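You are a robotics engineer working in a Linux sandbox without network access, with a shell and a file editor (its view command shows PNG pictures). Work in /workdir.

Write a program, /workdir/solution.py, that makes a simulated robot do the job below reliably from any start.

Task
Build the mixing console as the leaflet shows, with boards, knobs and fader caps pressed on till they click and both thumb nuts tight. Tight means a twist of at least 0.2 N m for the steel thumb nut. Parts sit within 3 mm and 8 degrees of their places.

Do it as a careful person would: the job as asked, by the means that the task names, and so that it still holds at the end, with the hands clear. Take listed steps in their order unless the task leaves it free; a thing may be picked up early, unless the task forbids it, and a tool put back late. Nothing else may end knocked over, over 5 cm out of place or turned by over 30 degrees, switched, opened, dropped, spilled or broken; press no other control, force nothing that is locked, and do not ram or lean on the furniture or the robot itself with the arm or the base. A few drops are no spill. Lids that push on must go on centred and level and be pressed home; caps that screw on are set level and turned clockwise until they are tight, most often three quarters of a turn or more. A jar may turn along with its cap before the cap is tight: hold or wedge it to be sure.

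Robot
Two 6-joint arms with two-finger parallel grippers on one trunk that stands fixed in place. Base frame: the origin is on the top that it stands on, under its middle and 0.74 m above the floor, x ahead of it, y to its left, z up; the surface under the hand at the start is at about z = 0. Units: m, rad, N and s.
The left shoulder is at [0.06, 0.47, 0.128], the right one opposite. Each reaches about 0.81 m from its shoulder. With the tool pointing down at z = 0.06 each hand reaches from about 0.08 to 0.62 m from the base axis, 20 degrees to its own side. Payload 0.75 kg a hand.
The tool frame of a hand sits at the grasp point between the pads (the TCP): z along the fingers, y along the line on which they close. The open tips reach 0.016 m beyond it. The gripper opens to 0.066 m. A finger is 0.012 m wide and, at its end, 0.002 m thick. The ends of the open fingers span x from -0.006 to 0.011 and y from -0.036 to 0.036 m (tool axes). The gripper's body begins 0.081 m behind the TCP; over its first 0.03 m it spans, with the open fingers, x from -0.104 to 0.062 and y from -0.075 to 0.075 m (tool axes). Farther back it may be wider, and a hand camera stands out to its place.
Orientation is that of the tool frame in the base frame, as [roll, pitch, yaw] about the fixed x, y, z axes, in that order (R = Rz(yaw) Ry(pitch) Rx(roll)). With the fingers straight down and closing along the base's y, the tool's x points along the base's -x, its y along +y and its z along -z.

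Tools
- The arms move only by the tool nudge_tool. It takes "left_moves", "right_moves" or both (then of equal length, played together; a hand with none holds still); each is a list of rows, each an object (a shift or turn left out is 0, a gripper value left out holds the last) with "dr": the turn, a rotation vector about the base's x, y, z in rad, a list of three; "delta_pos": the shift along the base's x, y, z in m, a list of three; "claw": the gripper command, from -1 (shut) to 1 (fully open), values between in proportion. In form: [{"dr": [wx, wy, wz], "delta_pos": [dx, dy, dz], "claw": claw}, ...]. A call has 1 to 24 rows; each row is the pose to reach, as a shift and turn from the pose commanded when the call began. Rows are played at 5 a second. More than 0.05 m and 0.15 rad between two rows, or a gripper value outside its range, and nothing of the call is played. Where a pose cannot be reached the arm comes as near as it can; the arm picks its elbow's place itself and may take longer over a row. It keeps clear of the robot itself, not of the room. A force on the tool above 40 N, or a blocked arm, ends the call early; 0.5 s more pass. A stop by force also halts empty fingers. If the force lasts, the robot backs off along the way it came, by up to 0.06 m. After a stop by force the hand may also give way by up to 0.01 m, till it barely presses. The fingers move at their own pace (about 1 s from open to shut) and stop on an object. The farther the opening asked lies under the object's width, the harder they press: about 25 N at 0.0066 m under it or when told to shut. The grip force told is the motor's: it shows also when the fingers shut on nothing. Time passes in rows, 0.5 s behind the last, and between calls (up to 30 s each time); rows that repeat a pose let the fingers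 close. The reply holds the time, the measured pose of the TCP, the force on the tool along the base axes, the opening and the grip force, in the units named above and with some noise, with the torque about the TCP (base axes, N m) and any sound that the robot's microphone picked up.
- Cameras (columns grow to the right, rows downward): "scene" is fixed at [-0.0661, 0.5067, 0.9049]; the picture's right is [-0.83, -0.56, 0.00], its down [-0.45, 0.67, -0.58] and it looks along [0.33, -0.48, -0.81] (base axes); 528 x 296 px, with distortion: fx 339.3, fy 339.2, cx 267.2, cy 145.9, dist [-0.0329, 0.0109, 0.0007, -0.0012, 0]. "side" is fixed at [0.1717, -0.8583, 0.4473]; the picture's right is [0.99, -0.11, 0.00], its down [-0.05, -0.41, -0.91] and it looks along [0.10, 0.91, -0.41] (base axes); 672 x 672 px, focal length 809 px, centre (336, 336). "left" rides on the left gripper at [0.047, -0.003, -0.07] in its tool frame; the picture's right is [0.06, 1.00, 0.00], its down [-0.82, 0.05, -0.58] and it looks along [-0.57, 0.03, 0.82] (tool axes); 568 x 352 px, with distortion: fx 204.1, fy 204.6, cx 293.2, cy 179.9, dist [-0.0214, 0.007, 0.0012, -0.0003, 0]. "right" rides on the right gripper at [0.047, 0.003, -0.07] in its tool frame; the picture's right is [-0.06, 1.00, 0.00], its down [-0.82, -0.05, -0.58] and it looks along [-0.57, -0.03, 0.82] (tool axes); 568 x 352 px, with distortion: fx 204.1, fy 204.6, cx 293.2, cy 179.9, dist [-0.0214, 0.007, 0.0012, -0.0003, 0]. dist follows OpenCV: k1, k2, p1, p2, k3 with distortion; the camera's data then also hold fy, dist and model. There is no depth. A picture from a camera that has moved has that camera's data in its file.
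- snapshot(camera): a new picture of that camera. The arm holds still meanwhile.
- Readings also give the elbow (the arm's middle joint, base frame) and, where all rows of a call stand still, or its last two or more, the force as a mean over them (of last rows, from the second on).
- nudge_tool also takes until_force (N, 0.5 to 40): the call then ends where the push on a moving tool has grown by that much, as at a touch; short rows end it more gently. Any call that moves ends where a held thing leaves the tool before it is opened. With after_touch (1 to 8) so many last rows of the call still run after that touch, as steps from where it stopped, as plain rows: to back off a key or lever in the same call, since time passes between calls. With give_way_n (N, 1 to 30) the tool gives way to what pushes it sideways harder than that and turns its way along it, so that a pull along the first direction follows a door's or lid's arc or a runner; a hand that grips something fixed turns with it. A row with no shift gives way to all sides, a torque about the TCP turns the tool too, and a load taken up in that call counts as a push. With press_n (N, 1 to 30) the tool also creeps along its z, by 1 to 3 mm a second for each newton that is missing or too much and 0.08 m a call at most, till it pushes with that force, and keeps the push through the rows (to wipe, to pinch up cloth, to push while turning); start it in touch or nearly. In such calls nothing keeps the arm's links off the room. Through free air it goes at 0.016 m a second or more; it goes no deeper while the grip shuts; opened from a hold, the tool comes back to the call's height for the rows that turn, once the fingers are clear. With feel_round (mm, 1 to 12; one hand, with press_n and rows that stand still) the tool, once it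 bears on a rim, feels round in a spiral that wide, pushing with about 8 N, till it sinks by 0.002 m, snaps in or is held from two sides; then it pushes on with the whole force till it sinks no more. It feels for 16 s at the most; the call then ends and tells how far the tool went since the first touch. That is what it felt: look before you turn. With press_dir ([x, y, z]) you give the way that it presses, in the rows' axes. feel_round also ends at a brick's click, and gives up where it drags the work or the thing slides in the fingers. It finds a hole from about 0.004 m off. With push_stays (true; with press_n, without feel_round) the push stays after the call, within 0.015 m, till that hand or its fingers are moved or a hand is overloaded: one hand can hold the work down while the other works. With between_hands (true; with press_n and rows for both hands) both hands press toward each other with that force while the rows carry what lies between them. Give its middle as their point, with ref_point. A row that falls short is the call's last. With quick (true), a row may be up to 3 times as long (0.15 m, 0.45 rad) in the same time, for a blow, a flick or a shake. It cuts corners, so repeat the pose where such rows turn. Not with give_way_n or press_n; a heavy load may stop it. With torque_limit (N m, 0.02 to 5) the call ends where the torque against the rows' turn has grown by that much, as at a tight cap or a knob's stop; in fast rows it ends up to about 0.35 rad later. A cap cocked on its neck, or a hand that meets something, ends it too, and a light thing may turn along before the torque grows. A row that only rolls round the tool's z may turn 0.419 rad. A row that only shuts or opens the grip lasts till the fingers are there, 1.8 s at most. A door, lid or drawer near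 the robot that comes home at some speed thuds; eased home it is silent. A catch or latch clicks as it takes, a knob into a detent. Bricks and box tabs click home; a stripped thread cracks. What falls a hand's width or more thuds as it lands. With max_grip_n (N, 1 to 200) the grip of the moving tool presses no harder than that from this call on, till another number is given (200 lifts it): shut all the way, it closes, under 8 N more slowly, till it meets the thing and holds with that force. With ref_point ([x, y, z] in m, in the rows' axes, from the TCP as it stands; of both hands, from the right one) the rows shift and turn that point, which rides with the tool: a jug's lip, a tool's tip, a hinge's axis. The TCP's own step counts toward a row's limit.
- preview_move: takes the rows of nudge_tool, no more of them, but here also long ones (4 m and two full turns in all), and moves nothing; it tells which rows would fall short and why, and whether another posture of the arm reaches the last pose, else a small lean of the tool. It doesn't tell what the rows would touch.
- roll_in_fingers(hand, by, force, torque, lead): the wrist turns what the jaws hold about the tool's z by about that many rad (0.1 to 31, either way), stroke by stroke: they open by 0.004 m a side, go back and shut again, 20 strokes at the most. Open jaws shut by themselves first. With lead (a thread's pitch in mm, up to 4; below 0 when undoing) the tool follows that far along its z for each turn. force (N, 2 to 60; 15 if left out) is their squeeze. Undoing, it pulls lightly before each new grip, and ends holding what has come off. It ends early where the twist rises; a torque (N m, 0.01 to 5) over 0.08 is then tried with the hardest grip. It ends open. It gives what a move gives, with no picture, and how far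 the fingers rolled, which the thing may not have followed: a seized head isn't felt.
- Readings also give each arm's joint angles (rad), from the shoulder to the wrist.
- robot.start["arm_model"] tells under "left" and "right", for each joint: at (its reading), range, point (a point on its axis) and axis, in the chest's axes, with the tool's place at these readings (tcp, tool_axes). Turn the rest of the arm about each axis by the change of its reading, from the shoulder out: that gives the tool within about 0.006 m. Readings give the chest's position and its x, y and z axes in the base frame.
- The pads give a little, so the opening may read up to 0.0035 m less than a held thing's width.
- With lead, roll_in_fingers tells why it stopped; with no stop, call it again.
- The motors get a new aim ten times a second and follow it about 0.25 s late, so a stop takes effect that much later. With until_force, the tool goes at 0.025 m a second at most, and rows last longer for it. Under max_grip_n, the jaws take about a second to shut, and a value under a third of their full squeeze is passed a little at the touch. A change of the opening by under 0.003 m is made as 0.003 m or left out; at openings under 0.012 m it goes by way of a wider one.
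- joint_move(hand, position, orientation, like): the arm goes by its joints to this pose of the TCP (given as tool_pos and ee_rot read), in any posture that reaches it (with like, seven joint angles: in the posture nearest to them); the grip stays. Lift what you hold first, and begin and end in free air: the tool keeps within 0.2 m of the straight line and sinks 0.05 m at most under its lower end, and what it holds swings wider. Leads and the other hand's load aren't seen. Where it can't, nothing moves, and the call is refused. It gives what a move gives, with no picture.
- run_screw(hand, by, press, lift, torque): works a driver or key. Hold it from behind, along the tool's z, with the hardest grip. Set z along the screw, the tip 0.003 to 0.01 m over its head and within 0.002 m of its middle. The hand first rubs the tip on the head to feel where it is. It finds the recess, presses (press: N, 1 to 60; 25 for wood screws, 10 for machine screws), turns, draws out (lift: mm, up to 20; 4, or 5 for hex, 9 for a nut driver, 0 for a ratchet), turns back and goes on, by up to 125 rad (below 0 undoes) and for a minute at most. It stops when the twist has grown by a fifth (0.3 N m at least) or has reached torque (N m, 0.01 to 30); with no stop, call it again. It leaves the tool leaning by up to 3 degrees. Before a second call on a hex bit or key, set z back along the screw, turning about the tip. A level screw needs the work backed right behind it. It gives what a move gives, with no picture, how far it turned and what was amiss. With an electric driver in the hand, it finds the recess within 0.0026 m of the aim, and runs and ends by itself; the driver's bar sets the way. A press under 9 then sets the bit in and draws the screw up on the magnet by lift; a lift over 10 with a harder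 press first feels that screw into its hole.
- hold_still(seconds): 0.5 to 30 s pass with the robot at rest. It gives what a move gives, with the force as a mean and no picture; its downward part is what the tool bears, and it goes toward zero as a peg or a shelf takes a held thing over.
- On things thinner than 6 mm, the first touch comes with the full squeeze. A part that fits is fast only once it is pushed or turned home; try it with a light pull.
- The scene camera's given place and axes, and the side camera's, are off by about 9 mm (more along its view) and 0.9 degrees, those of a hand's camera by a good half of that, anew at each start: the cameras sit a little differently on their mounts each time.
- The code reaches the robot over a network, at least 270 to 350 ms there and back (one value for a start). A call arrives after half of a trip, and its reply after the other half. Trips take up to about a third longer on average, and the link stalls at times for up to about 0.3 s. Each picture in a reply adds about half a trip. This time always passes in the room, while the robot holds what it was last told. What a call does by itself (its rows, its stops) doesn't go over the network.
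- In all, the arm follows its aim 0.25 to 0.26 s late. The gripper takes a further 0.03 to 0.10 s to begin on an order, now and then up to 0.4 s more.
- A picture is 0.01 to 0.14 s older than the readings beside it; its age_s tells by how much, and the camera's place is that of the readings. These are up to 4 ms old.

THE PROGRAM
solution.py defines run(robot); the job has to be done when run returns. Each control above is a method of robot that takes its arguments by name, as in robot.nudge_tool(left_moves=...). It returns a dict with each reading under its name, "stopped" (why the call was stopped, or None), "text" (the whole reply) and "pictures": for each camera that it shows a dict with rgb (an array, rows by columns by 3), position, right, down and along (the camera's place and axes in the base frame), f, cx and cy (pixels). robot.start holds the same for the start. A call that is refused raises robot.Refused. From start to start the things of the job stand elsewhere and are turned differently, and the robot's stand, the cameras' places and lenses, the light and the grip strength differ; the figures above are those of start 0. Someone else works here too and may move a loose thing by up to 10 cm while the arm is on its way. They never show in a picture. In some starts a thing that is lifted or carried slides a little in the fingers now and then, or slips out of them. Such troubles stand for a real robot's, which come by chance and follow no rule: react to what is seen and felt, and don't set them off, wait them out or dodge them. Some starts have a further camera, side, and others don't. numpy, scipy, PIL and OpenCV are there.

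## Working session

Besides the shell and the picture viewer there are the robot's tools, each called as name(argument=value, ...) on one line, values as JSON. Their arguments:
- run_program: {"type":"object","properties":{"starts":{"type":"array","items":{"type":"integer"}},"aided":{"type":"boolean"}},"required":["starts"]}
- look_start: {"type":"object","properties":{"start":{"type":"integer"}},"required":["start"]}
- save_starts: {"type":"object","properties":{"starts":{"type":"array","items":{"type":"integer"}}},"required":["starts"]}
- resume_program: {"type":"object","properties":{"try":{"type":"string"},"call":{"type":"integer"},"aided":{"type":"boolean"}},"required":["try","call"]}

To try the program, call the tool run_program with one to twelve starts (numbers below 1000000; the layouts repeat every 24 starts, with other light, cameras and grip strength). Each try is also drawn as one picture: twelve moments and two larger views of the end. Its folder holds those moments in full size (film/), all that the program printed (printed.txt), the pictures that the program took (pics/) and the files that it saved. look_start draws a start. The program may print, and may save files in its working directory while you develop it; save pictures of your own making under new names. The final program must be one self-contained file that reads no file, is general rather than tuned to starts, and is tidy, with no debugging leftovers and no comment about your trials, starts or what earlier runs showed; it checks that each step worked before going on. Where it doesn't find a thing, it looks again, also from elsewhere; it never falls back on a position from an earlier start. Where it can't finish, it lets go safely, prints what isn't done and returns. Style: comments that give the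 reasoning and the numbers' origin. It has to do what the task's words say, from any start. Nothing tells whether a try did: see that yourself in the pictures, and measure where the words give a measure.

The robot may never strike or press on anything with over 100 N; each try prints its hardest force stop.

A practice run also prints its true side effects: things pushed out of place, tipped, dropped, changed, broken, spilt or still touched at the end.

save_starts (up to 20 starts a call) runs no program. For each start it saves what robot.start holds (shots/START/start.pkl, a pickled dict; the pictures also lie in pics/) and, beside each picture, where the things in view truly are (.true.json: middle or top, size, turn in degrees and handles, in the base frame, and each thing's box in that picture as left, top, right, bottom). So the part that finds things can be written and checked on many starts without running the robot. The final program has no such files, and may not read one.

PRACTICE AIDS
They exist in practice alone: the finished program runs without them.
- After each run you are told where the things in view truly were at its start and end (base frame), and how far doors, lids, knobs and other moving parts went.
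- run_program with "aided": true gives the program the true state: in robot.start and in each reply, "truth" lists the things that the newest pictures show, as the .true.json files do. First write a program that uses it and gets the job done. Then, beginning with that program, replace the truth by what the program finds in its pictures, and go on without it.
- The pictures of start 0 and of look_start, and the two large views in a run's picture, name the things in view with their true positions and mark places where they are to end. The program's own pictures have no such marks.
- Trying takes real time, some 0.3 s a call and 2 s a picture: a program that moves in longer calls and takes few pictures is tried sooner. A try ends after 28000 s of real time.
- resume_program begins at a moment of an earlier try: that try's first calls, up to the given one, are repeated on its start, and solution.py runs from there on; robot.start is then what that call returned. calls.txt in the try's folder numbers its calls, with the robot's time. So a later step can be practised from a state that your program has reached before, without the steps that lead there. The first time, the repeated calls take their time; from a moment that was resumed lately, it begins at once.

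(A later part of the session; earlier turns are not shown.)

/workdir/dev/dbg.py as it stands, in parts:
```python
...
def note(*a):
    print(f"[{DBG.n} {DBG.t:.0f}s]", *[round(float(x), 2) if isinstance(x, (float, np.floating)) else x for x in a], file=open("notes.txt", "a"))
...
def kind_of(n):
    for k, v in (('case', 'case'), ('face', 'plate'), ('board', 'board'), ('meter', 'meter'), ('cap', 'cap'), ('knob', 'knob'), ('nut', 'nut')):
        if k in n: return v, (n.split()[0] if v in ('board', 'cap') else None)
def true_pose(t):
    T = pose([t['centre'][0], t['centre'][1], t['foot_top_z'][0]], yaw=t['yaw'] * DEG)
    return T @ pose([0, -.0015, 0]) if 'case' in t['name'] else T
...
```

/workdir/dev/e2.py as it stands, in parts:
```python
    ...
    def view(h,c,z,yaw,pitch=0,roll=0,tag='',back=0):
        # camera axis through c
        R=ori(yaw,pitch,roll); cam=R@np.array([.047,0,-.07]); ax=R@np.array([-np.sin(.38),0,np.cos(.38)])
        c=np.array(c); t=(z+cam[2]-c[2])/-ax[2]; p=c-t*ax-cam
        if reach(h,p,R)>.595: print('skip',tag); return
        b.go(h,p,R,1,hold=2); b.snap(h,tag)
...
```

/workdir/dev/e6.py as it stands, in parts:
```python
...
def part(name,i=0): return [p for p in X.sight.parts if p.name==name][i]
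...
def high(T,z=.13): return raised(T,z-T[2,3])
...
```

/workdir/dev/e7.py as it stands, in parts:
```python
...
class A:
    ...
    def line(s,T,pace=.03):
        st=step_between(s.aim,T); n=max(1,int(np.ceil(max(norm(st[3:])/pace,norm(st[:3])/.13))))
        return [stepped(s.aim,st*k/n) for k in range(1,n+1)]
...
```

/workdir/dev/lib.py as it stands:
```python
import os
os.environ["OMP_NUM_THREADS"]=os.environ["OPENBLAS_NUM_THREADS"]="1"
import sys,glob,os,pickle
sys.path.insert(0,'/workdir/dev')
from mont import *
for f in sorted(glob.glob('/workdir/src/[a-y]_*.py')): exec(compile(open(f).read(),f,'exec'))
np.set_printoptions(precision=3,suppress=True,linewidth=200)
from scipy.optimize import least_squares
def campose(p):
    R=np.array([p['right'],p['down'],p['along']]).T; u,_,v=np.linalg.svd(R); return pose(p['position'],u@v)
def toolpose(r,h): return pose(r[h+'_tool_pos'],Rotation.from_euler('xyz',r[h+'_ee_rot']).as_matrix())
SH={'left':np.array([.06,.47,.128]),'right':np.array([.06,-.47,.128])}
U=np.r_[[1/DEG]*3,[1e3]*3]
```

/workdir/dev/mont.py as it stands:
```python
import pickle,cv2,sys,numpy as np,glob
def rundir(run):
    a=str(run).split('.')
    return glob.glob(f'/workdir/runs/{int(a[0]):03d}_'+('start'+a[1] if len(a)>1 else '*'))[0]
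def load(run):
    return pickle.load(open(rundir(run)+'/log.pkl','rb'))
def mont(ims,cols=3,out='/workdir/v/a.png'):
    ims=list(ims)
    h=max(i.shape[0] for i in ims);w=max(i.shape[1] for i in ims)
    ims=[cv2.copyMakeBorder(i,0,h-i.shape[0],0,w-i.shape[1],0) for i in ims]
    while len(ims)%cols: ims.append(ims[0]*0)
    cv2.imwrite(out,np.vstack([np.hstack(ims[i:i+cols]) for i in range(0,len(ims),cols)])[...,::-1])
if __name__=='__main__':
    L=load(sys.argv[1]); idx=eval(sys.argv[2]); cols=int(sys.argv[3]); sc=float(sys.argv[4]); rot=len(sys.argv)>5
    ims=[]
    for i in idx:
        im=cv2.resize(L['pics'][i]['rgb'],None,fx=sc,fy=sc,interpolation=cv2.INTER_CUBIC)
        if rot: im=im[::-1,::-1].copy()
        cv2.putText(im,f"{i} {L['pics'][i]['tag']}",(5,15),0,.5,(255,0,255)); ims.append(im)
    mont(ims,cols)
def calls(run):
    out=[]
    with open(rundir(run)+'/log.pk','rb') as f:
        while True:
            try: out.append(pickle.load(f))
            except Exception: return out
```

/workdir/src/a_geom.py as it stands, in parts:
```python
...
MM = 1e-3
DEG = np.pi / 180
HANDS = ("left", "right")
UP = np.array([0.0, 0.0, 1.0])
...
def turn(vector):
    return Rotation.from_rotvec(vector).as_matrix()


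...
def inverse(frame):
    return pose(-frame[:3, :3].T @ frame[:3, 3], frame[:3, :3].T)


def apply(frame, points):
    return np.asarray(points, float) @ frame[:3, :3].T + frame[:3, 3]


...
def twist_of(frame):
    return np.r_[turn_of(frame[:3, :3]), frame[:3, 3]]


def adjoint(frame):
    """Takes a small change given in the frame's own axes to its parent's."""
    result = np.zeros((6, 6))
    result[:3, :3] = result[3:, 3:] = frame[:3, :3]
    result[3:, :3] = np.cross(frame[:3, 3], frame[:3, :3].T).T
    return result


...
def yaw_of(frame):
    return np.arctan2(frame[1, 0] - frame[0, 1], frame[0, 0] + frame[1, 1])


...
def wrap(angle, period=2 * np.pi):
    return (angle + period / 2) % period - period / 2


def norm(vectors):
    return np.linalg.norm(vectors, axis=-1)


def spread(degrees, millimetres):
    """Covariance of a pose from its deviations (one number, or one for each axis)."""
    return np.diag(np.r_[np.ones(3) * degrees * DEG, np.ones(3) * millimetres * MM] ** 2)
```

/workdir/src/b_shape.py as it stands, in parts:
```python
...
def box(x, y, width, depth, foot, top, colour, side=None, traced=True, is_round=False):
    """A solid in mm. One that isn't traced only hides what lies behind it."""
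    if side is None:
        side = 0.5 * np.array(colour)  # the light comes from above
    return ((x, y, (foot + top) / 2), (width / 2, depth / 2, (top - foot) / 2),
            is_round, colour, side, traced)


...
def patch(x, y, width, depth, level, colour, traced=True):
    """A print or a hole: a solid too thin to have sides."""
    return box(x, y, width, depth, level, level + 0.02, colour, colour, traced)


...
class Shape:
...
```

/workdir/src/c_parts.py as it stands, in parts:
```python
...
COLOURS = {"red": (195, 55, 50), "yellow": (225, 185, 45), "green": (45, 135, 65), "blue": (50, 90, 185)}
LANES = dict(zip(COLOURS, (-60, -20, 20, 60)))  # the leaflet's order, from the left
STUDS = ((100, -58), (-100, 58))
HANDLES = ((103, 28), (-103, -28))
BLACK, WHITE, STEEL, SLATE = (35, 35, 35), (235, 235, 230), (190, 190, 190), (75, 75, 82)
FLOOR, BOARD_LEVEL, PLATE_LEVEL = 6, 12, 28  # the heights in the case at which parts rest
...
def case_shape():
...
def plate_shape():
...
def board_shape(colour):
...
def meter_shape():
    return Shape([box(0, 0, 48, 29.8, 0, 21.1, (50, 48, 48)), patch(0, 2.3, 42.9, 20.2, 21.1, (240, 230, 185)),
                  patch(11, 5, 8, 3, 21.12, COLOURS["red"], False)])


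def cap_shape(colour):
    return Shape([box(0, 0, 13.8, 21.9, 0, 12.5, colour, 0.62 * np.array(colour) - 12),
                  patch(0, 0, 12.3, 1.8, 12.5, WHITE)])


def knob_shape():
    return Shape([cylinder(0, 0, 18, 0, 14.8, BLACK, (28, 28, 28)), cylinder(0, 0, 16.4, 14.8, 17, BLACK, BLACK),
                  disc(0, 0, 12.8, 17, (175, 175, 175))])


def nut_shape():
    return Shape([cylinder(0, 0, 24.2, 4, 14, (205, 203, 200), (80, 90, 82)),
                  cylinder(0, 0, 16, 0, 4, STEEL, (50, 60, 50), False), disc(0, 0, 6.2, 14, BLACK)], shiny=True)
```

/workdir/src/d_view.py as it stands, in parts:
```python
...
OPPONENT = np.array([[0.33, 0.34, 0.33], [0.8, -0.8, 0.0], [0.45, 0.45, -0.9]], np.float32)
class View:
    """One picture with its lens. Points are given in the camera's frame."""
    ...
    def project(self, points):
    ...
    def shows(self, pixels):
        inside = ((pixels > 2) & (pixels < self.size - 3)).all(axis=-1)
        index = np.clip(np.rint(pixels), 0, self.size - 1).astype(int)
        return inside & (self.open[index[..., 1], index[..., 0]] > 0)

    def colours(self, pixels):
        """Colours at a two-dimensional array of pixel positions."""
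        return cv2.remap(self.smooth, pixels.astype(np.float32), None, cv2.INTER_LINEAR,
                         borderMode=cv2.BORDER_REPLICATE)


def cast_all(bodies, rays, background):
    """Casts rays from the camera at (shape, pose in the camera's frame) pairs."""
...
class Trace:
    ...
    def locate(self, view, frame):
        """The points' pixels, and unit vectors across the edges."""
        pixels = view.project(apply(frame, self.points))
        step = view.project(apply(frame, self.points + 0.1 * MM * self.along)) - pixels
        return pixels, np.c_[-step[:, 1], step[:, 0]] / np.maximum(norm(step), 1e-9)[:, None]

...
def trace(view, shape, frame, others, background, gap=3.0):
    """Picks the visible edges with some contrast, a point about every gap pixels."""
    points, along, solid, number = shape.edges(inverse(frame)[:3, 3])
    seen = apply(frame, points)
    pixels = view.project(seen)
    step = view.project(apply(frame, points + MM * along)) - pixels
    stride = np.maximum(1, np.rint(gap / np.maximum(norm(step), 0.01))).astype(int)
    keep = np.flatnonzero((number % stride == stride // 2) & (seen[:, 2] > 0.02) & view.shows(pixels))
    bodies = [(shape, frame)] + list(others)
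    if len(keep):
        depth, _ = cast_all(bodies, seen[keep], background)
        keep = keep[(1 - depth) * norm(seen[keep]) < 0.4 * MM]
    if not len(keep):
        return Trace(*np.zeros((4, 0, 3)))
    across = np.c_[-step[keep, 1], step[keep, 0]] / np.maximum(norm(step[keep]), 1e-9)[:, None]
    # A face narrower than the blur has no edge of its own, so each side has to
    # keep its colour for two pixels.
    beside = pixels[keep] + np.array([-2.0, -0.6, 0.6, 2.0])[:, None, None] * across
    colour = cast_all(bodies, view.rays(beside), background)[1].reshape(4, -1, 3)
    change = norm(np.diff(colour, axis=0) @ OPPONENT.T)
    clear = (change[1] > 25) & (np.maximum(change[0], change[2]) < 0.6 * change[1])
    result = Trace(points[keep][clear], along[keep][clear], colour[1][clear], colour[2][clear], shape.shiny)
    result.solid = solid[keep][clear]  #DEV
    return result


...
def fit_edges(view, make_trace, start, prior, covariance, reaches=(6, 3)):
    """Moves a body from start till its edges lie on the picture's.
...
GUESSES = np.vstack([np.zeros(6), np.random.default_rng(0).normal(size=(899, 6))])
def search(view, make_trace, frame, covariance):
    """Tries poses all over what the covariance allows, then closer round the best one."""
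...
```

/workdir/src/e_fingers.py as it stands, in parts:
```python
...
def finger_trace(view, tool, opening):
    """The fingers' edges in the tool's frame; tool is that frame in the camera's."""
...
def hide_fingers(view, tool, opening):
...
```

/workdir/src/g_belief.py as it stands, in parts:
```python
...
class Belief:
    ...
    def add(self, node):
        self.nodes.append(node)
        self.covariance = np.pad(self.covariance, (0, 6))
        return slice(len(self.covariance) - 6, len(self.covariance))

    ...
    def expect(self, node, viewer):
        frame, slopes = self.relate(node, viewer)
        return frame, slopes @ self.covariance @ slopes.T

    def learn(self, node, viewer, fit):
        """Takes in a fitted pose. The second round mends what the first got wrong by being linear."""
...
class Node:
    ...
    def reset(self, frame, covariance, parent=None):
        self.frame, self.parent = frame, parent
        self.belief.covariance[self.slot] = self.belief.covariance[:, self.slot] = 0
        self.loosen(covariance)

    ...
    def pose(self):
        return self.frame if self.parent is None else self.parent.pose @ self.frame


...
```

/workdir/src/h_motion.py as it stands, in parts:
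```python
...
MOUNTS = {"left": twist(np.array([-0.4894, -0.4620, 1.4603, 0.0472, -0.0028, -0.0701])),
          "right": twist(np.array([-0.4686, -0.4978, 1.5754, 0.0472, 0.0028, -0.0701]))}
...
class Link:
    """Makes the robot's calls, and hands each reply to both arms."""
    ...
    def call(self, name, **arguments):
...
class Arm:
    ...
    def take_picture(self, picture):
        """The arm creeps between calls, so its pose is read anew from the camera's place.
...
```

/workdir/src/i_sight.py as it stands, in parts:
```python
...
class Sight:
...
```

```bash
cd /workdir; git init -q . 2>/dev/null; printf 'runs\nshots\nv\nstart0\n__pycache__\n' > .gitignore; git add -A >/dev/null; git -c user.name=a -c user.email=a@b commit -qm ctx3; mv src/i_sight.py src/j_sight.py
cat > src/i_spot.py <<'E'


# ---------------------------------------------------------------------------
# Spotting a thing on the mat by its colours, with no idea of where it lies.
# ---------------------------------------------------------------------------

MAT = (115, 140, 122)


def tint(rgb):
    """A colour's difference from the mat's; logarithmic, so that the light shifts all alike."""
    return np.log((np.float32(rgb) + 15) / (np.float32(MAT) + 15)) @ OPPONENT.T


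def tint_picture(view):
    """All tints of a view, less the cast that the mat shows in it."""
    tints, cast = tint(view.smooth), np.zeros(3, np.float32)
    samples = tints[::6, ::6][view.open[::6, ::6] > 0]
    for width in (0.1, 0.07, 0.05, 0.04):
        weights = np.exp(-0.5 * (norm((samples - cast) * [0.2, 1, 1]) / width) ** 2)
        cast = np.float32((weights @ samples + cast) / (weights.sum() + 1))
    return tints - cast


def likeness(seen, wanted):
    """1 where a tint leaves the mat's in the wanted direction and far enough, down to 0."""
    along = (seen * wanted).sum(axis=-1) / norm(wanted)
    return np.clip(along / (0.5 * norm(wanted)), 0, 1) * np.clip(along / (norm(seen) + 1e-6), 0, 1) ** 3


def bareness(seen):
    """1 for the mat, in light or shade."""
    return np.clip(2 - norm(seen * np.float32([0.3, 1, 1])) / 0.08, 0, 1)


def grid(low, high, step):
    """Points on the table, centred between two corners."""
    lines = [(a + b) / 2 + step * (np.arange(int((b - a) / step) + 1) - int((b - a) / step) / 2)
             for a, b in zip(low[:2], high[:2])]
    return np.stack(np.meshgrid(*lines, [0.0], indexing="ij"), axis=-1)[:, :, 0]


def scattered(points, count):
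    """Some of the points, as far from each other as can be."""
    picked, distance = [], norm(points - points.mean(axis=0))
    for _ in range(min(count, len(points))):
        picked.append(points[np.argmax(distance)])
        distance = np.minimum(distance, norm(points - picked[-1]))
    return np.array(picked)


class Pattern:
    """Groups of points that should show a colour each, and a ring that should show the mat."""

    def __init__(self, groups, ring, height, step, period=2 * np.pi):
        # The thing itself hides the mat behind it, so the ring is tried at foot and top.
        self.points = np.float32(np.vstack([points for points, _ in groups] + [ring, ring + UP * height]))
        self.wanted = np.vstack([np.tile(tint(colour), (len(points), 1)) for points, colour in groups])
        sizes = np.array([len(points) for points, _ in groups] + [len(ring)])
        self.members = np.float32(np.repeat(np.eye(len(sizes)), sizes, axis=0))
        self.weights = np.sqrt(sizes) / np.sqrt(sizes).sum()
        self.radius, self.step = norm(ring).max(), step
        self.yaws = np.linspace(0, period, int(0.6 * period * self.radius / step) + 1, endpoint=False)
        angles = np.arange(6) * np.pi / 3
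        self.core = 0.4 * norm(ring).min() * np.c_[np.cos(angles), np.sin(angles), 0 * angles]
        self.core = np.vstack([self.core, np.zeros(3)]) + UP * groups[0][0][:, 2].mean()

    @staticmethod
    def sample(view, points):
        pixels = np.float32(view.project(points))
        return cv2.remap(view.tints, pixels, None, cv2.INTER_LINEAR), view.shows(pixels)

    def scores(self, view, room, places, yaws):
        """From 0 to 1 for each place and yaw; room is the room's frame in the camera's."""
        turns = np.float32(room[:3, :3] @ turn(np.outer(yaws, UP)))
        seen, shown = self.sample(view, self.points @ turns.transpose(0, 2, 1) + np.float32(apply(room, places))[:, None])
        count = len(self.wanted)
        ring = np.maximum(*np.split(bareness(seen[:, count:]) * shown[:, count:], 2, axis=1))
        match = np.hstack([likeness(seen[:, :count], self.wanted), ring])
        shown = shown[:, :len(self.members)]
        # A hidden point counts as a poor match, but less than one that is seen.
        means = np.where(shown, match, 0.05) @ self.members / (np.where(shown, 1, 0.25) @ self.members)
        return np.exp(np.log(0.97 * means + 0.03) @ self.weights)

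    def spot(self, view, room, middle, reach, count):
        """The best few poses within reach of a point, as (score, pose) pairs."""
        places = grid(middle - reach, middle + reach, self.step).reshape(-1, 3)
        places = places[view.shows(view.project(apply(room, places[:, None] + self.core))).any(axis=1)]
        hopeful = []
        for some in np.array_split(places, len(places) // 20000 + 1) if len(places) else ():
            seen, shown = self.sample(view, apply(room, some[:, None] + self.core))
            hopeful += list(some[(likeness(seen, self.wanted[0]) * shown).sum(axis=1) > 0.3 * shown.sum(axis=1)])
        if not hopeful:
            return []
        places, found = np.array(hopeful[:30000]), []
        table = np.array([self.scores(view, room, places, [yaw]) for yaw in self.yaws])
        best, yaws = table.max(axis=0), self.yaws[table.argmax(axis=0)]
        while len(found) < count and best.max() > 0.3:
            place, yaw = places[best.argmax()], yaws[best.argmax()]
            best[norm(places - place) < 0.7 * self.radius] = 0
            for size in (0.6 * self.step, 0.3 * self.step):
                tried = place + size * GUESSES[:80, :3] * [1, 1, 0], yaw + 1.5 * size / self.radius * GUESSES[:80, 3]
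                scores = self.scores(view, room, *tried)
                place, yaw = (values[np.argsort(-scores)[:4]].mean(axis=0) for values in tried)
            found.append((scores.max(), pose(place, yaw=yaw)))
        return found


def pattern_of(shape, period=2 * np.pi):
    """Takes a pattern from a shape as it looks from above."""
    size = shape.high - shape.low
    step = np.clip(0.2 * size[:2].min(), 3 * MM, 10 * MM)
    ground = grid(shape.low - step, shape.high + step, step / 4)
    rays = ground.reshape(-1, 3) - 10 * UP
    depth, colour = shape.cast(10 * UP, rays)
    points = 10 * UP + np.minimum(depth, 1)[:, None] * rays
    names = np.array([MAT, BLACK, WHITE, *COLOURS.values()])
    name = likeness(tint(colour)[:, None], 0.5 * tint(names[1:])).argmax(axis=1)
    groups = []
    for index in range(len(names) - 1):
        inside = np.uint8((name == index) & np.isfinite(depth)).reshape(ground.shape[:2])
        inside = cv2.erode(inside, np.ones((3, 3), np.uint8)).ravel() > 0
        if inside.sum() >= 12:
            groups.append((inside.sum(), scattered(points[inside], int(1.6 * inside.sum() ** 0.35)),
                           np.median(colour[inside], axis=0)))
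    groups = [group[1:] for group in sorted(groups, key=lambda group: -group[0])]
    covered = np.uint8(np.isfinite(depth)).reshape(ground.shape[:2])
    away = cv2.distanceTransform(1 - covered, cv2.DIST_L2, 5)
    return Pattern(groups, scattered(ground[(away > 2.9) & (away < 4.2)], 16), min(size[2], 15 * MM), step, period)
E
sed -i '/^MAT = /d' src/j_sight.py
cat > dev/det0.py <<'E'
from lib import *
import json,time
exec(open('/workdir/dev/dbg.py').read())
np.set_printoptions(precision=2)
B=Belief(); S=Sight(None,B); kinds={}
for p in S.parts:
    if p.name not in kinds: kinds[p.name]=(p,pattern_of(p.shape,{'knob':0,'nut':0,'cap':np.pi}.get(p.kind,2*np.pi)))
if __name__=='__main__':
  for n,(p,P) in kinds.items(): print(n,P.members.sum(0),len(P.yaws),P.step)
  rec=[]; tm={}
  for s in sorted(int(x) for x in os.listdir('/workdir/shots'))[int(sys.argv[1])::int(sys.argv[2])]:
    st=pickle.load(open(f'/workdir/shots/{s}/start.pkl','rb')); tr=json.load(open(f'/workdir/shots/{s}/pics/000_scene.true.json'))['things']
    for h in HANDS:
        v=View(st['pictures'][h]); hide_fingers(v,inverse(MOUNTS[h]),.066); v.open=cv2.erode(v.open,np.ones((15,15),np.uint8)); v.tints=tint_picture(v); C=campose(st['pictures'][h]); room=inverse(C)
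        for n,(p,P) in kinds.items():
            t0=time.process_time(); F=P.spot(v,room,C[:3,3],.42,5 if p.kind=='knob' else 3); tm[p.kind]=tm.get(p.kind,0)+time.process_time()-t0
            T=[true_pose(t) for t in tr if kind_of(t['name'])==(p.kind,p.colour)]
            vis=[v.shows(v.project(apply(room@t,P.points))).mean() for t in T]
            rec.append(dict(s=s,h=h,n=n,F=F,T=T,vis=vis,C=C))
  pickle.dump(rec,open(f'/tmp/det{sys.argv[1]}.pk','wb')); print({k:round(x/len(rec)*len(kinds),2) for k,x in tm.items()})
E
cd dev; (python3 det0.py 0 2 & python3 det0.py 1 2 | tail -1; wait)
```

```text
{'case': 0.6, 'plate': 0.43, 'meter': 0.21, 'board': 0.33, 'cap': 0.61, 'knob': 0.09, 'nut': 0.05}
case [28. 15. 10. 10. 10.  3. 16.] 63 0.01
plate [31.  8. 16.] 59 0.01
meter [11.  7. 16.] 22 0.00596
red board [15.  7.  4. 16.] 36 0.0068000000000000005
red cap [13. 16.] 10 0.003
knob [ 8.  4. 16.] 1 0.0036000000000000008
yellow board [15.  7.  4. 16.] 36 0.0068000000000000005
yellow cap [13. 16.] 10 0.003
green board [15.  7.  4. 16.] 36 0.0068000000000000005
green cap [13. 16.] 10 0.003
blue board [15.  7.  4. 16.] 36 0.0068000000000000005
blue cap [13. 16.] 10 0.003
nut [10. 16.] 1 0.0048400000000000006
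{'case': 0.63, 'plate': 0.47, 'meter': 0.24, 'board': 0.29, 'cap': 0.56, 'knob': 0.09, 'nut': 0.05}bash: git: command not found
bash: git: command not found
```

```bash
cd /workdir/dev; cat > det1.py <<'E'
from lib import *
rec=pickle.load(open('/tmp/det0.pk','rb'))+pickle.load(open('/tmp/det1.pk','rb'))
np.set_printoptions(precision=2)
import collections
D=collections.defaultdict(lambda:dict(t=[],f=[],part=[]))
for r in rec:
    k=r['n'].split()[-1]; used=set()
    for T,v in zip(r['T'],r['vis']):
        d=[norm(f[1][:2,3]-T[:2,3]) for f in r['F']]; tol=.03+.08*norm(T[:2,3]-r['C'][:2,3])
        c=[i for i in np.argsort(d) if d[i]<tol and i not in used]
        if k in('case','plate','board','meter'): c=sorted(c)
        sc=0
        if c:
            used.add(c[0]); sc=r['F'][c[0]][0]
            if k in('case','plate','board') and abs(wrap(yaw_of(r['F'][c[0]][1])-yaw_of(T)))>.35: sc=-sc
        if v>.9: D[k]['t'].append((round(sc,2),r['s'],r['h'][0],r['n'][0]))
        elif v>.5: D[k]['part'].append(round(sc,2))
    for i,f in enumerate(r['F']):
        if i not in used: D[k]['f'].append((round(f[0],2),r['s'],r['h'][0],r['n'][0],(f[1][:2,3]*100).round().astype(int).tolist()))
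for k,d in D.items():
    t=sorted(d['t']); f=sorted(d['f'])[::-1]
    print(k,len(t),np.percentile([x[0] for x in t],[10,50,90]) if t else '',str([(float(x[0]),)+x[1:] for x in t[:7]]).replace("'",''))
    print('   part',len(d['part']),np.sort(d['part'])[:12]); print('   false',len(f),str([(float(x[0]),)+x[1:] for x in f[:7]]).replace("'",''))
E
python3 det1.py
```

```text
case 0  []
   part 37 [0.56 0.59 0.59 0.59 0.61 0.61 0.62 0.63 0.63 0.65 0.65 0.66]
   false 107 [(0.39, 6, r, c, [37, 9]), (0.38, 7, l, c, [18, 8]), (0.37, 24, l, c, [29, -13]), (0.36, 47, l, c, [17, 13]), (0.36, 24, r, c, [21, -61]), (0.36, 23, l, c, [15, 10]), (0.36, 4, r, c, [19, -59])]
plate 0  []
   part 10 [-0.72 -0.65 -0.65 -0.57  0.    0.66  0.71  0.72  0.8   0.84]
   false 169 [(0.67, 8, l, p, [26, 46]), (0.66, 16, r, p, [58, -26]), (0.66, 3, r, p, [54, -23]), (0.66, 2, r, p, [57, -28]), (0.65, 6, r, p, [72, -28]), (0.64, 47, r, p, [47, -61]), (0.64, 16, l, p, [55, -2])]
meter 21 [0.66 0.91 0.99] [(0.0, 6, r, m), (0.0, 22, r, m), (0.66, 2, l, m), (0.75, 9, r, m), (0.76, 12, l, m), (0.83, 13, r, m), (0.87, 11, r, m)]
   part 8 [0.   0.   0.   0.81 0.82 0.87 0.87 0.88]
   false 160 [(0.82, 22, r, m, [50, 5]), (0.82, 6, r, m, [33, -34]), (0.81, 17, r, m, [44, -31]), (0.8, 10, l, m, [35, -26]), (0.8, 4, l, m, [43, -29]), (0.79, 22, r, m, [50, 8]), (0.78, 22, r, m, [50, 3])]
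board 14 [-0.54  0.26  0.85] [(-0.69, 0, r, b), (-0.56, 8, r, b), (-0.49, 18, r, b), (-0.47, 24, r, b), (-0.42, 17, r, r), (-0.38, 1, r, y), (0.0, 1, r, r)]
   part 67 [-0.67 -0.66 -0.66 -0.66 -0.66 -0.65 -0.64 -0.62 -0.62 -0.62 -0.61 -0.61]
   false 349 [(0.76, 12, r, g, [26, -28]), (0.73, 18, r, g, [25, -32]), (0.69, 12, r, b, [22, -39]), (0.65, 19, r, r, [20, -18]), (0.65, 14, r, g, [23, -26]), (0.63, 4, r, g, [23, -27]), (0.63, 1, r, g, [17, -36])]
cap 162 [0.61 0.79 0.93] [(0.0, 1, r, y), (0.0, 7, r, g), (0.0, 11, r, y), (0.0, 12, r, r), (0.54, 6, r, y), (0.54, 9, r, y), (0.55, 20, l, y)]
   part 10 [0.   0.   0.   0.   0.61 0.68 0.72 0.75 0.78 0.8 ]
   false 537 [(0.99, 19, l, g, [35, -18]), (0.98, 19, l, b, [33, -26]), (0.95, 25, l, g, [32, -22]), (0.94, 21, r, g, [33, -20]), (0.94, 7, l, b, [28, -16]), (0.94, 5, l, r, [33, -13]), (0.93, 11, r, b, [34, -23])]
knob 41 [0.   0.79 0.92] [(0.0, 1, r, k), (0.0, 7, r, k), (0.0, 7, r, k), (0.0, 12, r, k), (0.0, 16, r, k), (0.0, 17, r, k), (0.0, 20, r, k)]
   part 11 [0.   0.   0.   0.   0.73 0.74 0.74 0.83 0.84 0.85 0.85]
   false 276 [(0.93, 24, l, k, [41, 28]), (0.93, 0, l, k, [39, 30]), (0.87, 22, l, k, [38, 35]), (0.86, 15, l, k, [38, 35]), (0.81, 20, l, k, [42, 35]), (0.79, 8, r, k, [39, 14]), (0.77, 25, r, k, [39, -13])]
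nut 59 [0.93 0.98 0.99] [(0.0, 0, l, n), (0.0, 7, r, n), (0.0, 13, r, n), (0.0, 20, l, n), (0.9, 12, l, n), (0.92, 25, l, n), (0.93, 16, r, n)]
   part 14 [0.   0.   0.   0.94 0.94 0.97 0.97 0.97 0.98 0.98 0.99 0.99]
   false 123 [(0.98, 20, l, n, [37, -21]), (0.95, 6, l, n, [40, -32]), (0.94, 21, l, n, [44, 63]), (0.94, 13, l, n, [48, 18]), (0.94, 9, r, n, [45, 3]), (0.93, 21, l, n, [45, 63]), (0.93, 21, l, n, [43, 63])]
```

```bash
cd /workdir/dev; cat > det2.py <<'E'
from det0 import *
rec=pickle.load(open('/tmp/det0.pk','rb'))+pickle.load(open('/tmp/det1.pk','rb'))
ims=[]
for a in sys.argv[1:]:
    s,h=int(a[:-1]),{'l':'left','r':'right'}[a[-1]]
    st=pickle.load(open(f'/workdir/shots/{s}/start.pkl','rb')); v=View(st['pictures'][h]); im=cv2.resize(v.rgb,None,fx=1.6,fy=1.6,interpolation=cv2.INTER_CUBIC)
    for r in rec:
        if (r['s'],r['h'])!=(s,h): continue
        room=inverse(r['C'])
        for T in r['T']: cv2.drawMarker(im,tuple(int(x) for x in v.project(apply(room,T[:3,3]))*1.6),(255,255,255),0,6)
        for sc,T in r['F']:
            if sc<.55: continue
            P=kinds[r['n']][1]
            p=v.project(apply(room@T,[[0,0,0.005],[0,P.radius*.7,.005]]))*1.6; p=[tuple(int(x) for x in q) for q in p]
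            cv2.line(im,p[0],p[1],(255,0,255),1); cv2.putText(im,''.join(w[0] for w in r['n'].split())+f'{sc*100:.0f}',(p[0][0]+8,p[0][1]+{'nut':12,'meter':-12}.get(r['n'],0)),0,.42,(255,0,255))
    ims.append(im[:400])
mont(ims,2)
E
python3 det2.py 1r 7r 12r 19l 22r 0l
```

```text
(no output)
```

View /workdir/v/a.png

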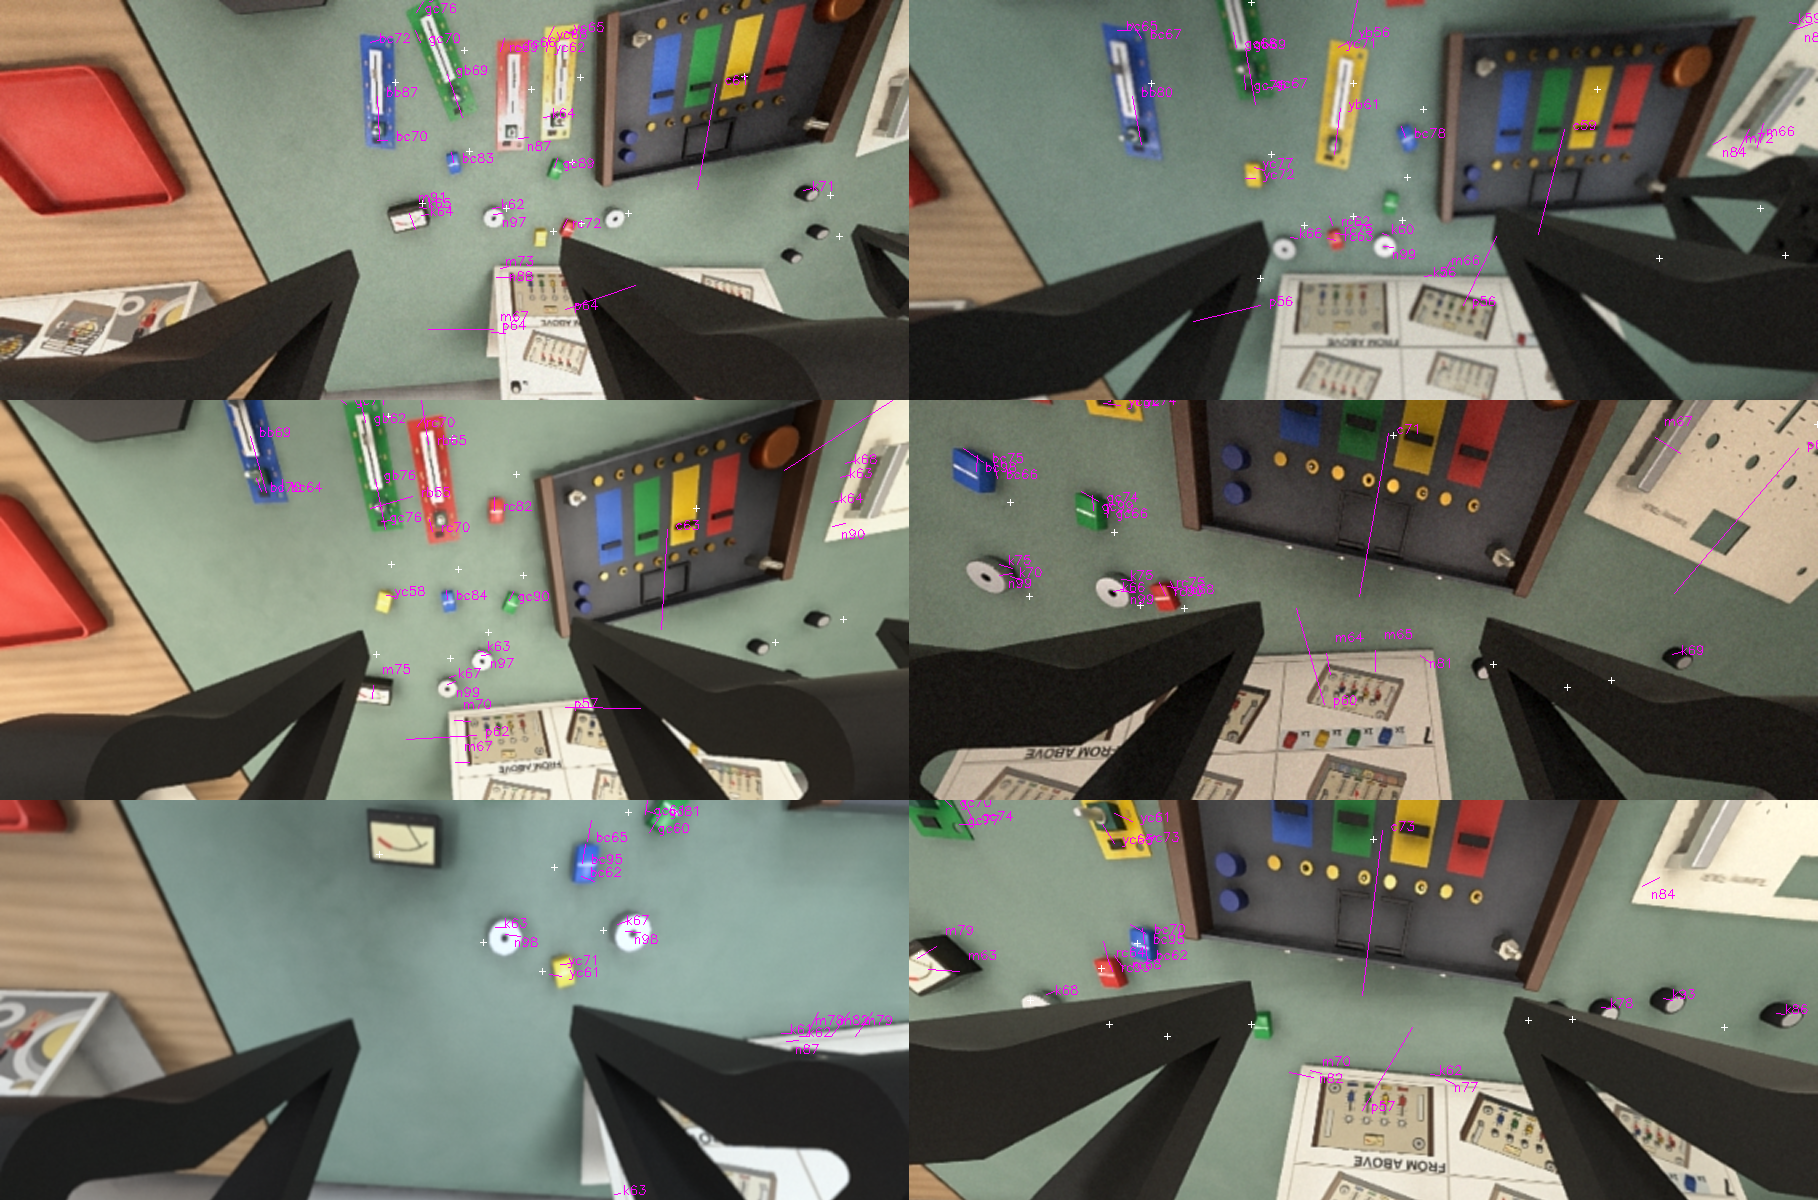

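```bash
cd /workdir; mkdir -p old; cp -r src old/src_ctx3; python3 - <<'E'
import re
def sub(f,a,b,n=1):
    s=open(f).read(); assert a in s,(f,a); open(f,'w').write(s.replace(a,b,n))
sub('src/c_parts.py','(75, 75, 82)','(62, 62, 68)')
sub('src/d_view.py','(change[1] > 25)','(change[1] > 36)')
open('src/c_parts.py','a').write('''

def leaflet_shape():
    """An A3 card. Only its lower part is traced: the rest is seen against the wall."""
    return Shape([box(0, 148.5, 420, 297, -2, 0, WHITE, WHITE, False), patch(0, 50, 420, 100, 0, WHITE)])


LEAFLET_REST = pose([0, -0.04, 0.004], turn([60 * DEG, 0, 0]))  # it leans back on its easel
''')
sub('src/i_spot.py','''    along = (seen * wanted).sum(axis=-1) / norm(wanted)
''','''    # Glare washes a strong colour out, so there the brightness counts little.
    weights = np.float32(np.where(norm(wanted[..., 1:])[..., None] > 0.45, [0.35, 1, 1], 1))
    seen, wanted = seen * weights, wanted * weights
    along = (seen * wanted).sum(axis=-1) / norm(wanted)
''')
sub('src/i_spot.py','along / (0.5 * norm(wanted))','along / (0.4 * norm(wanted))')
sub('src/i_spot.py','''        self.weights = np.sqrt(sizes) / np.sqrt(sizes).sum()
''','''        self.weights = np.r_[np.sqrt(sizes[:-1]) / np.sqrt(sizes[:-1]).sum(), 1]
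''')
sub('src/i_spot.py','best.max() > 0.3','best.max() > 0.12')
sub('src/i_spot.py','< 0.7 * self.radius]','< self.radius]')
sub('src/i_spot.py','0.5 * tint(names[1:])','tint(names[1:])')
E
cat > src/j_sight.py <<'E'


# ---------------------------------------------------------------------------
# Finding the things and keeping track of them.
# ---------------------------------------------------------------------------

# A thing looks the same after this turn; 0 for a round one.
PERIODS = {"cap": np.pi, "knob": 0, "nut": 0}


class Part(Node):
    def __init__(self, belief, kind, shape, colour=None):
        super().__init__(belief, np.eye(4), np.zeros((6, 6)))
        self.kind, self.shape, self.colour = kind, shape, colour
        self.name = f"{colour} {kind}" if colour else kind
        self.period = PERIODS.get(kind, 2 * np.pi)
        self.rest = LEAFLET_REST if kind == "leaflet" else np.eye(4)
        self.pattern = leaflet_pattern() if kind == "leaflet" else pattern_of(shape, self.period)
        self.found = False
        self.leeway = None  # how it may slide unseen


class Sight:
    def __init__(self, link, belief):
        self.link, self.belief = link, belief
        # Large things come first, so that no corner of them is taken for a small one.
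        things = [("case", case_shape()), ("leaflet", leaflet_shape()), ("plate", plate_shape())]
        things += [("board", board_shape(colour), name) for name, colour in COLOURS.items()]
        things += [("meter", meter_shape())] + [("cap", cap_shape(colour), name) for name, colour in COLOURS.items()]
        things += [("nut", nut_shape())] * len(STUDS) + [("knob", knob_shape())] * len(LANES)
        self.parts = [Part(belief, *thing) for thing in things]

    def check_mount(self, arm, view):
        """Finds how the camera sits on the hand from where it sees the fingers."""
        frame, covariance = self.belief.expect(arm.tool, arm.camera)

        def make_trace(tool):
            return finger_trace(view, tool, arm.opening)

        start = search(view, make_trace, frame, covariance)
        fit = fit_edges(view, make_trace, start, frame, covariance + spread(0.1, 0.3), (12, 6, 3))
        note("mount", arm.hand, fit.share, fit.count)  #DEV
        if fit.share > 0.6:
            self.belief.learn(arm.tool, arm.camera, fit)
        return fit.share > 0.6

    def snap(self, arm):
        return arm.take_picture(self.link.call("snapshot", camera=arm.hand)["pictures"][arm.hand])

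    def neighbours(self, arm, part, frame):
        """The other parts that may hide a part or lie behind it, in the camera's frame."""
        camera, middle, result = inverse(arm.camera.pose), apply(frame, part.shape.centre), []
        for other in self.parts:
            if other.found and other is not part:
                seen = camera @ other.pose
                centre = apply(seen, other.shape.centre)
                apart = norm(centre / norm(centre) - middle / norm(middle))
                if apart < 1.2 * (other.shape.radius / norm(centre) + part.shape.radius / norm(middle)):
                    result.append((other.shape, seen))
        return result

    def fit(self, arm, view, part, frame, covariance):
        others = self.neighbours(arm, part, frame)

        def make_trace(guess):
            return trace(view, part.shape, guess, others, MAT)

        start = search(view, make_trace, frame, covariance)
        fit = fit_edges(view, make_trace, start, frame, 2 * covariance + spread(0.3, 0.5))
        # Blur makes a thing seem up to half a pixel larger or smaller, and so nearer or farther.
        eye = inverse(fit.frame)[:3, 3]
        error = 0.4 * norm(eye) / (view.focal[0] * part.shape.radius)
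        fit.inexact = fit.inexact + spread(1.5 * error / DEG, 0)
        fit.inexact[3:, 3:] += np.outer(eye, eye) * error ** 2
        fit.moved = twist_of(inverse(frame) @ fit.frame)  #DEV
        return fit

    def candidates(self, arm, view, part, middle, reach):
        """Fits of a part to the spots on the mat that have its colours."""
        camera, doubt = self.belief.expect(arm.camera, None)
        room, pattern = inverse(camera), part.pattern
        for score, place in pattern.spot(view, room, middle, reach, 5):
            frame = room @ place @ part.rest
            ray = apply(frame, [part.shape.centre * [1, 0, 1]])
            if np.isfinite(cast_all(self.neighbours(arm, part, frame), ray, MAT)[0][0]):
                continue
            fits = []
            for yaw in (0, np.pi) if part.period > np.pi and part.kind != "leaflet" else (0,):
                frame = room @ place @ pose(yaw=yaw) @ part.rest
                tilt = np.sqrt(np.trace(doubt[:3, :3]) / 3)
                own = adjoint(inverse(part.rest))
                own = own @ spread(np.array([tilt, tilt, 0.7 * pattern.step / pattern.radius]) / DEG,
                                   np.array([0.7, 0.7, 0.1]) * pattern.step / MM) @ own.T
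                eye = inverse(frame)[:3, 3]
                own[3:, 3:] += np.outer(eye, eye) * (0.01 + tilt) ** 2
                fits.append(self.fit(arm, view, part, frame, own))
            fit = max(fits, key=lambda fit: fit.share)
            fit.score, fit.other = score, min(f.share for f in fits)
            yield fit

    def adopt(self, arm, part, fit):
        flat = arm.camera.pose @ fit.frame @ inverse(part.rest)
        own = adjoint(inverse(part.rest))
        part.reset(pose(flat[:3, 3] * [1, 1, 0], yaw=yaw_of(flat)) @ part.rest,
                   own @ spread([0.05, 0.05, 20], [50, 50, 0.1]) @ own.T + spread(2, 3) * (part.kind == "leaflet"))
        part.found = True
        self.belief.learn(part, arm.camera, fit)
E
cat >> src/i_spot.py <<'E'


def leaflet_pattern():
    card = apply(LEAFLET_REST, grid([-0.205, 0.005], [0.205, 0.12], 0.05).reshape(-1, 3))
    ring = [[x, -0.012, 0.007] for x in np.linspace(-0.2, 0.2, 9)]
    ring += [[x, y, 0] for x in (-0.222, 0.222) for y in (0.005, 0.02, 0.035)]
    return Pattern([(card, WHITE)], apply(LEAFLET_REST, ring), 0.01, 0.014)
E
cat > dev/det3.py <<'E'
from lib import *
import json,time
exec(open('/workdir/dev/dbg.py').read()); os.chdir('/tmp')
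rec=[]; t0=time.process_time()
class R: pass
for s in sorted(int(x) for x in os.listdir('/workdir/shots'))[int(sys.argv[1])::int(sys.argv[2])]:
    R.start=st=pickle.load(open(f'/workdir/shots/{s}/start.pkl','rb')); tr=json.load(open(f'/workdir/shots/{s}/pics/000_scene.true.json'))['things']
    for h in HANDS:
        B=Belief(); L=Link(R); a=Arm(L,B,h); S=Sight(L,B); v=a.take_picture(st['pictures'][h]); S.check_mount(a,v); hide_fingers(v,inverse(a.camera.frame),a.opening); v.tints=tint_picture(v)
        im=cv2.resize(v.rgb,None,fx=1.6,fy=1.6,interpolation=cv2.INTER_CUBIC); done=set()
        for p in S.parts:
            if p.name in done: continue
            F=sorted(S.candidates(a,v,p,a.camera.pose[:3,3],.4),key=lambda f:-f.score*f.share)
            T=[true_pose(t) for t in tr if kind_of(t['name'])==(p.kind,p.colour)]
            for i,f in enumerate(F):
                if f.count<8: continue
                W=a.camera.pose@f.frame; d,dy=9,0
                if T: t=min(T,key=lambda t:norm(t[:2,3]-W[:2,3])); d=norm(t[:2,3]-W[:2,3]); dy=abs(wrap(yaw_of(t)-yaw_of(W),p.period or 1e-9))
                take=not p.found and f.share>.65 and f.score*f.share>.25 and f.count>=12
                if take or p.kind not in('knob','nut') or not p.found: rec.append(dict(s=s,h=h[0],n=p.name,k=p.kind,score=f.score,share=f.share,other=f.other,count=f.count,d=d,dy=dy,take=take,at=W[:2,3]))
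                if take:
                    S.adopt(a,p,f); q=v.project(f.frame[:3,3])*1.6; cv2.putText(im,''.join(w[0] for w in p.name.split())+f'{f.score*100:.0f}/{f.share*100:.0f}',(int(q[0])+10,int(q[1])),0,.42,(255,0,255))
                    for q in f.dev['edges'].locate(v,f.frame)[0]*1.6+.3: cv2.circle(im,(int(round(q[0])),int(round(q[1]))),0,(0,255,255))
            if not p.found: done.add(p.name)
        for t in tr:
            p=[p for p in S.parts if (p.kind,p.colour)==kind_of(t['name'])]; T=true_pose(t)
            vis=v.shows(v.project(apply(inverse(a.camera.pose)@T,p[0].pattern.points))).mean()
            if vis>(.6 if p[0].shape.radius>.05 else .9) and not any(q.found and norm(q.pose[:2,3]-T[:2,3])<.05 for q in p): print('missed',s,h,t['name'],round(vis,2),round(norm(T[:2,3]-a.camera.pose[:2,3])/a.camera.pose[2,3],2))
        cv2.imwrite(f'/tmp/d_{s}{h[0]}.png',im[:400,:,::-1])
pickle.dump(rec,open(f'/tmp/det{sys.argv[1]}.pk','wb')); print(time.process_time()-t0)
E
cat > dev/det4.py <<'E'
from lib import *
rec=pickle.load(open('/tmp/det0.pk','rb'))+pickle.load(open('/tmp/det1.pk','rb'))
f=lambda r:f"{r['s']}{r['h']}{r['n'][0]}:{r['score']*100:.0f}/{r['share']*100:.0f}({r['other']*100:.0f})n{r['count']}"+('*' if r['take'] else '')
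for k in dict.fromkeys(r['k'] for r in rec):
    R=sorted([r for r in rec if r['k']==k],key=lambda r:r['score']*r['share']); ok=lambda r:(r['d']<.045 and r['dy']<.4) or (k=='leaflet' and abs(r['at'][0]-.47)<.08 and abs(r['at'][1]+.03)<.1)
    T=[r for r in R if ok(r)]; F=[r for r in R if not ok(r)][::-1]
    print(k,len(T),'T:',*map(f,T[:5]),'...',*map(f,T[len(T)//4::max(1,len(T)//4)])); print('   F:',*map(f,F[:8]))
E
cd dev; (python3 det3.py 0 2 & python3 det3.py 1 2; wait) | tr '\n' ';'; echo; python3 det4.py
```

```text
Traceback (most recent call last):
  File "/workdir/dev/det3.py", line 9, in <module>
    B=Belief(); L=Link(R); a=Arm(L,B,h); S=Sight(L,B); v=a.take_picture(st['pictures'][h]); S.check_mount(a,v); hide_fingers(v,inverse(a.camera.frame),a.opening); v.tints=tint_picture(v)
                                                                                            ~~~~~~~~~~~~~^^^^^
  File "/workdir/src/j_sight.py", line 42, in check_mount
    note("mount", arm.hand, fit.share, fit.count)  #DEV
    ^^^^
NameError: name 'note' is not defined. Did you mean: 'Node'?
Traceback (most recent call last):
  File "/workdir/dev/det3.py", line 9, in <module>
    B=Belief(); L=Link(R); a=Arm(L,B,h); S=Sight(L,B); v=a.take_picture(st['pictures'][h]); S.check_mount(a,v); hide_fingers(v,inverse(a.camera.frame),a.opening); v.tints=tint_picture(v)
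                                                                                            ~~~~~~~~~~~~~^^^^^
  File "/workdir/src/j_sight.py", line 42, in check_mount
    note("mount", arm.hand, fit.share, fit.count)  #DEV
    ^^^^
NameError: name 'note' is not defined. Did you mean: 'Node'?
Traceback (most recent call last):
  File "/workdir/dev/det4.py", line 4, in <module>
    for k in dict.fromkeys(r['k'] for r in rec):
             ~~~~~~~~~~~~~^^^^^^^^^^^^^^^^^^^^^
  File "/workdir/dev/det4.py", line 4, in <genexpr>
    for k in dict.fromkeys(r['k'] for r in rec):
                           ~^^^^^
KeyError: 'k'
```

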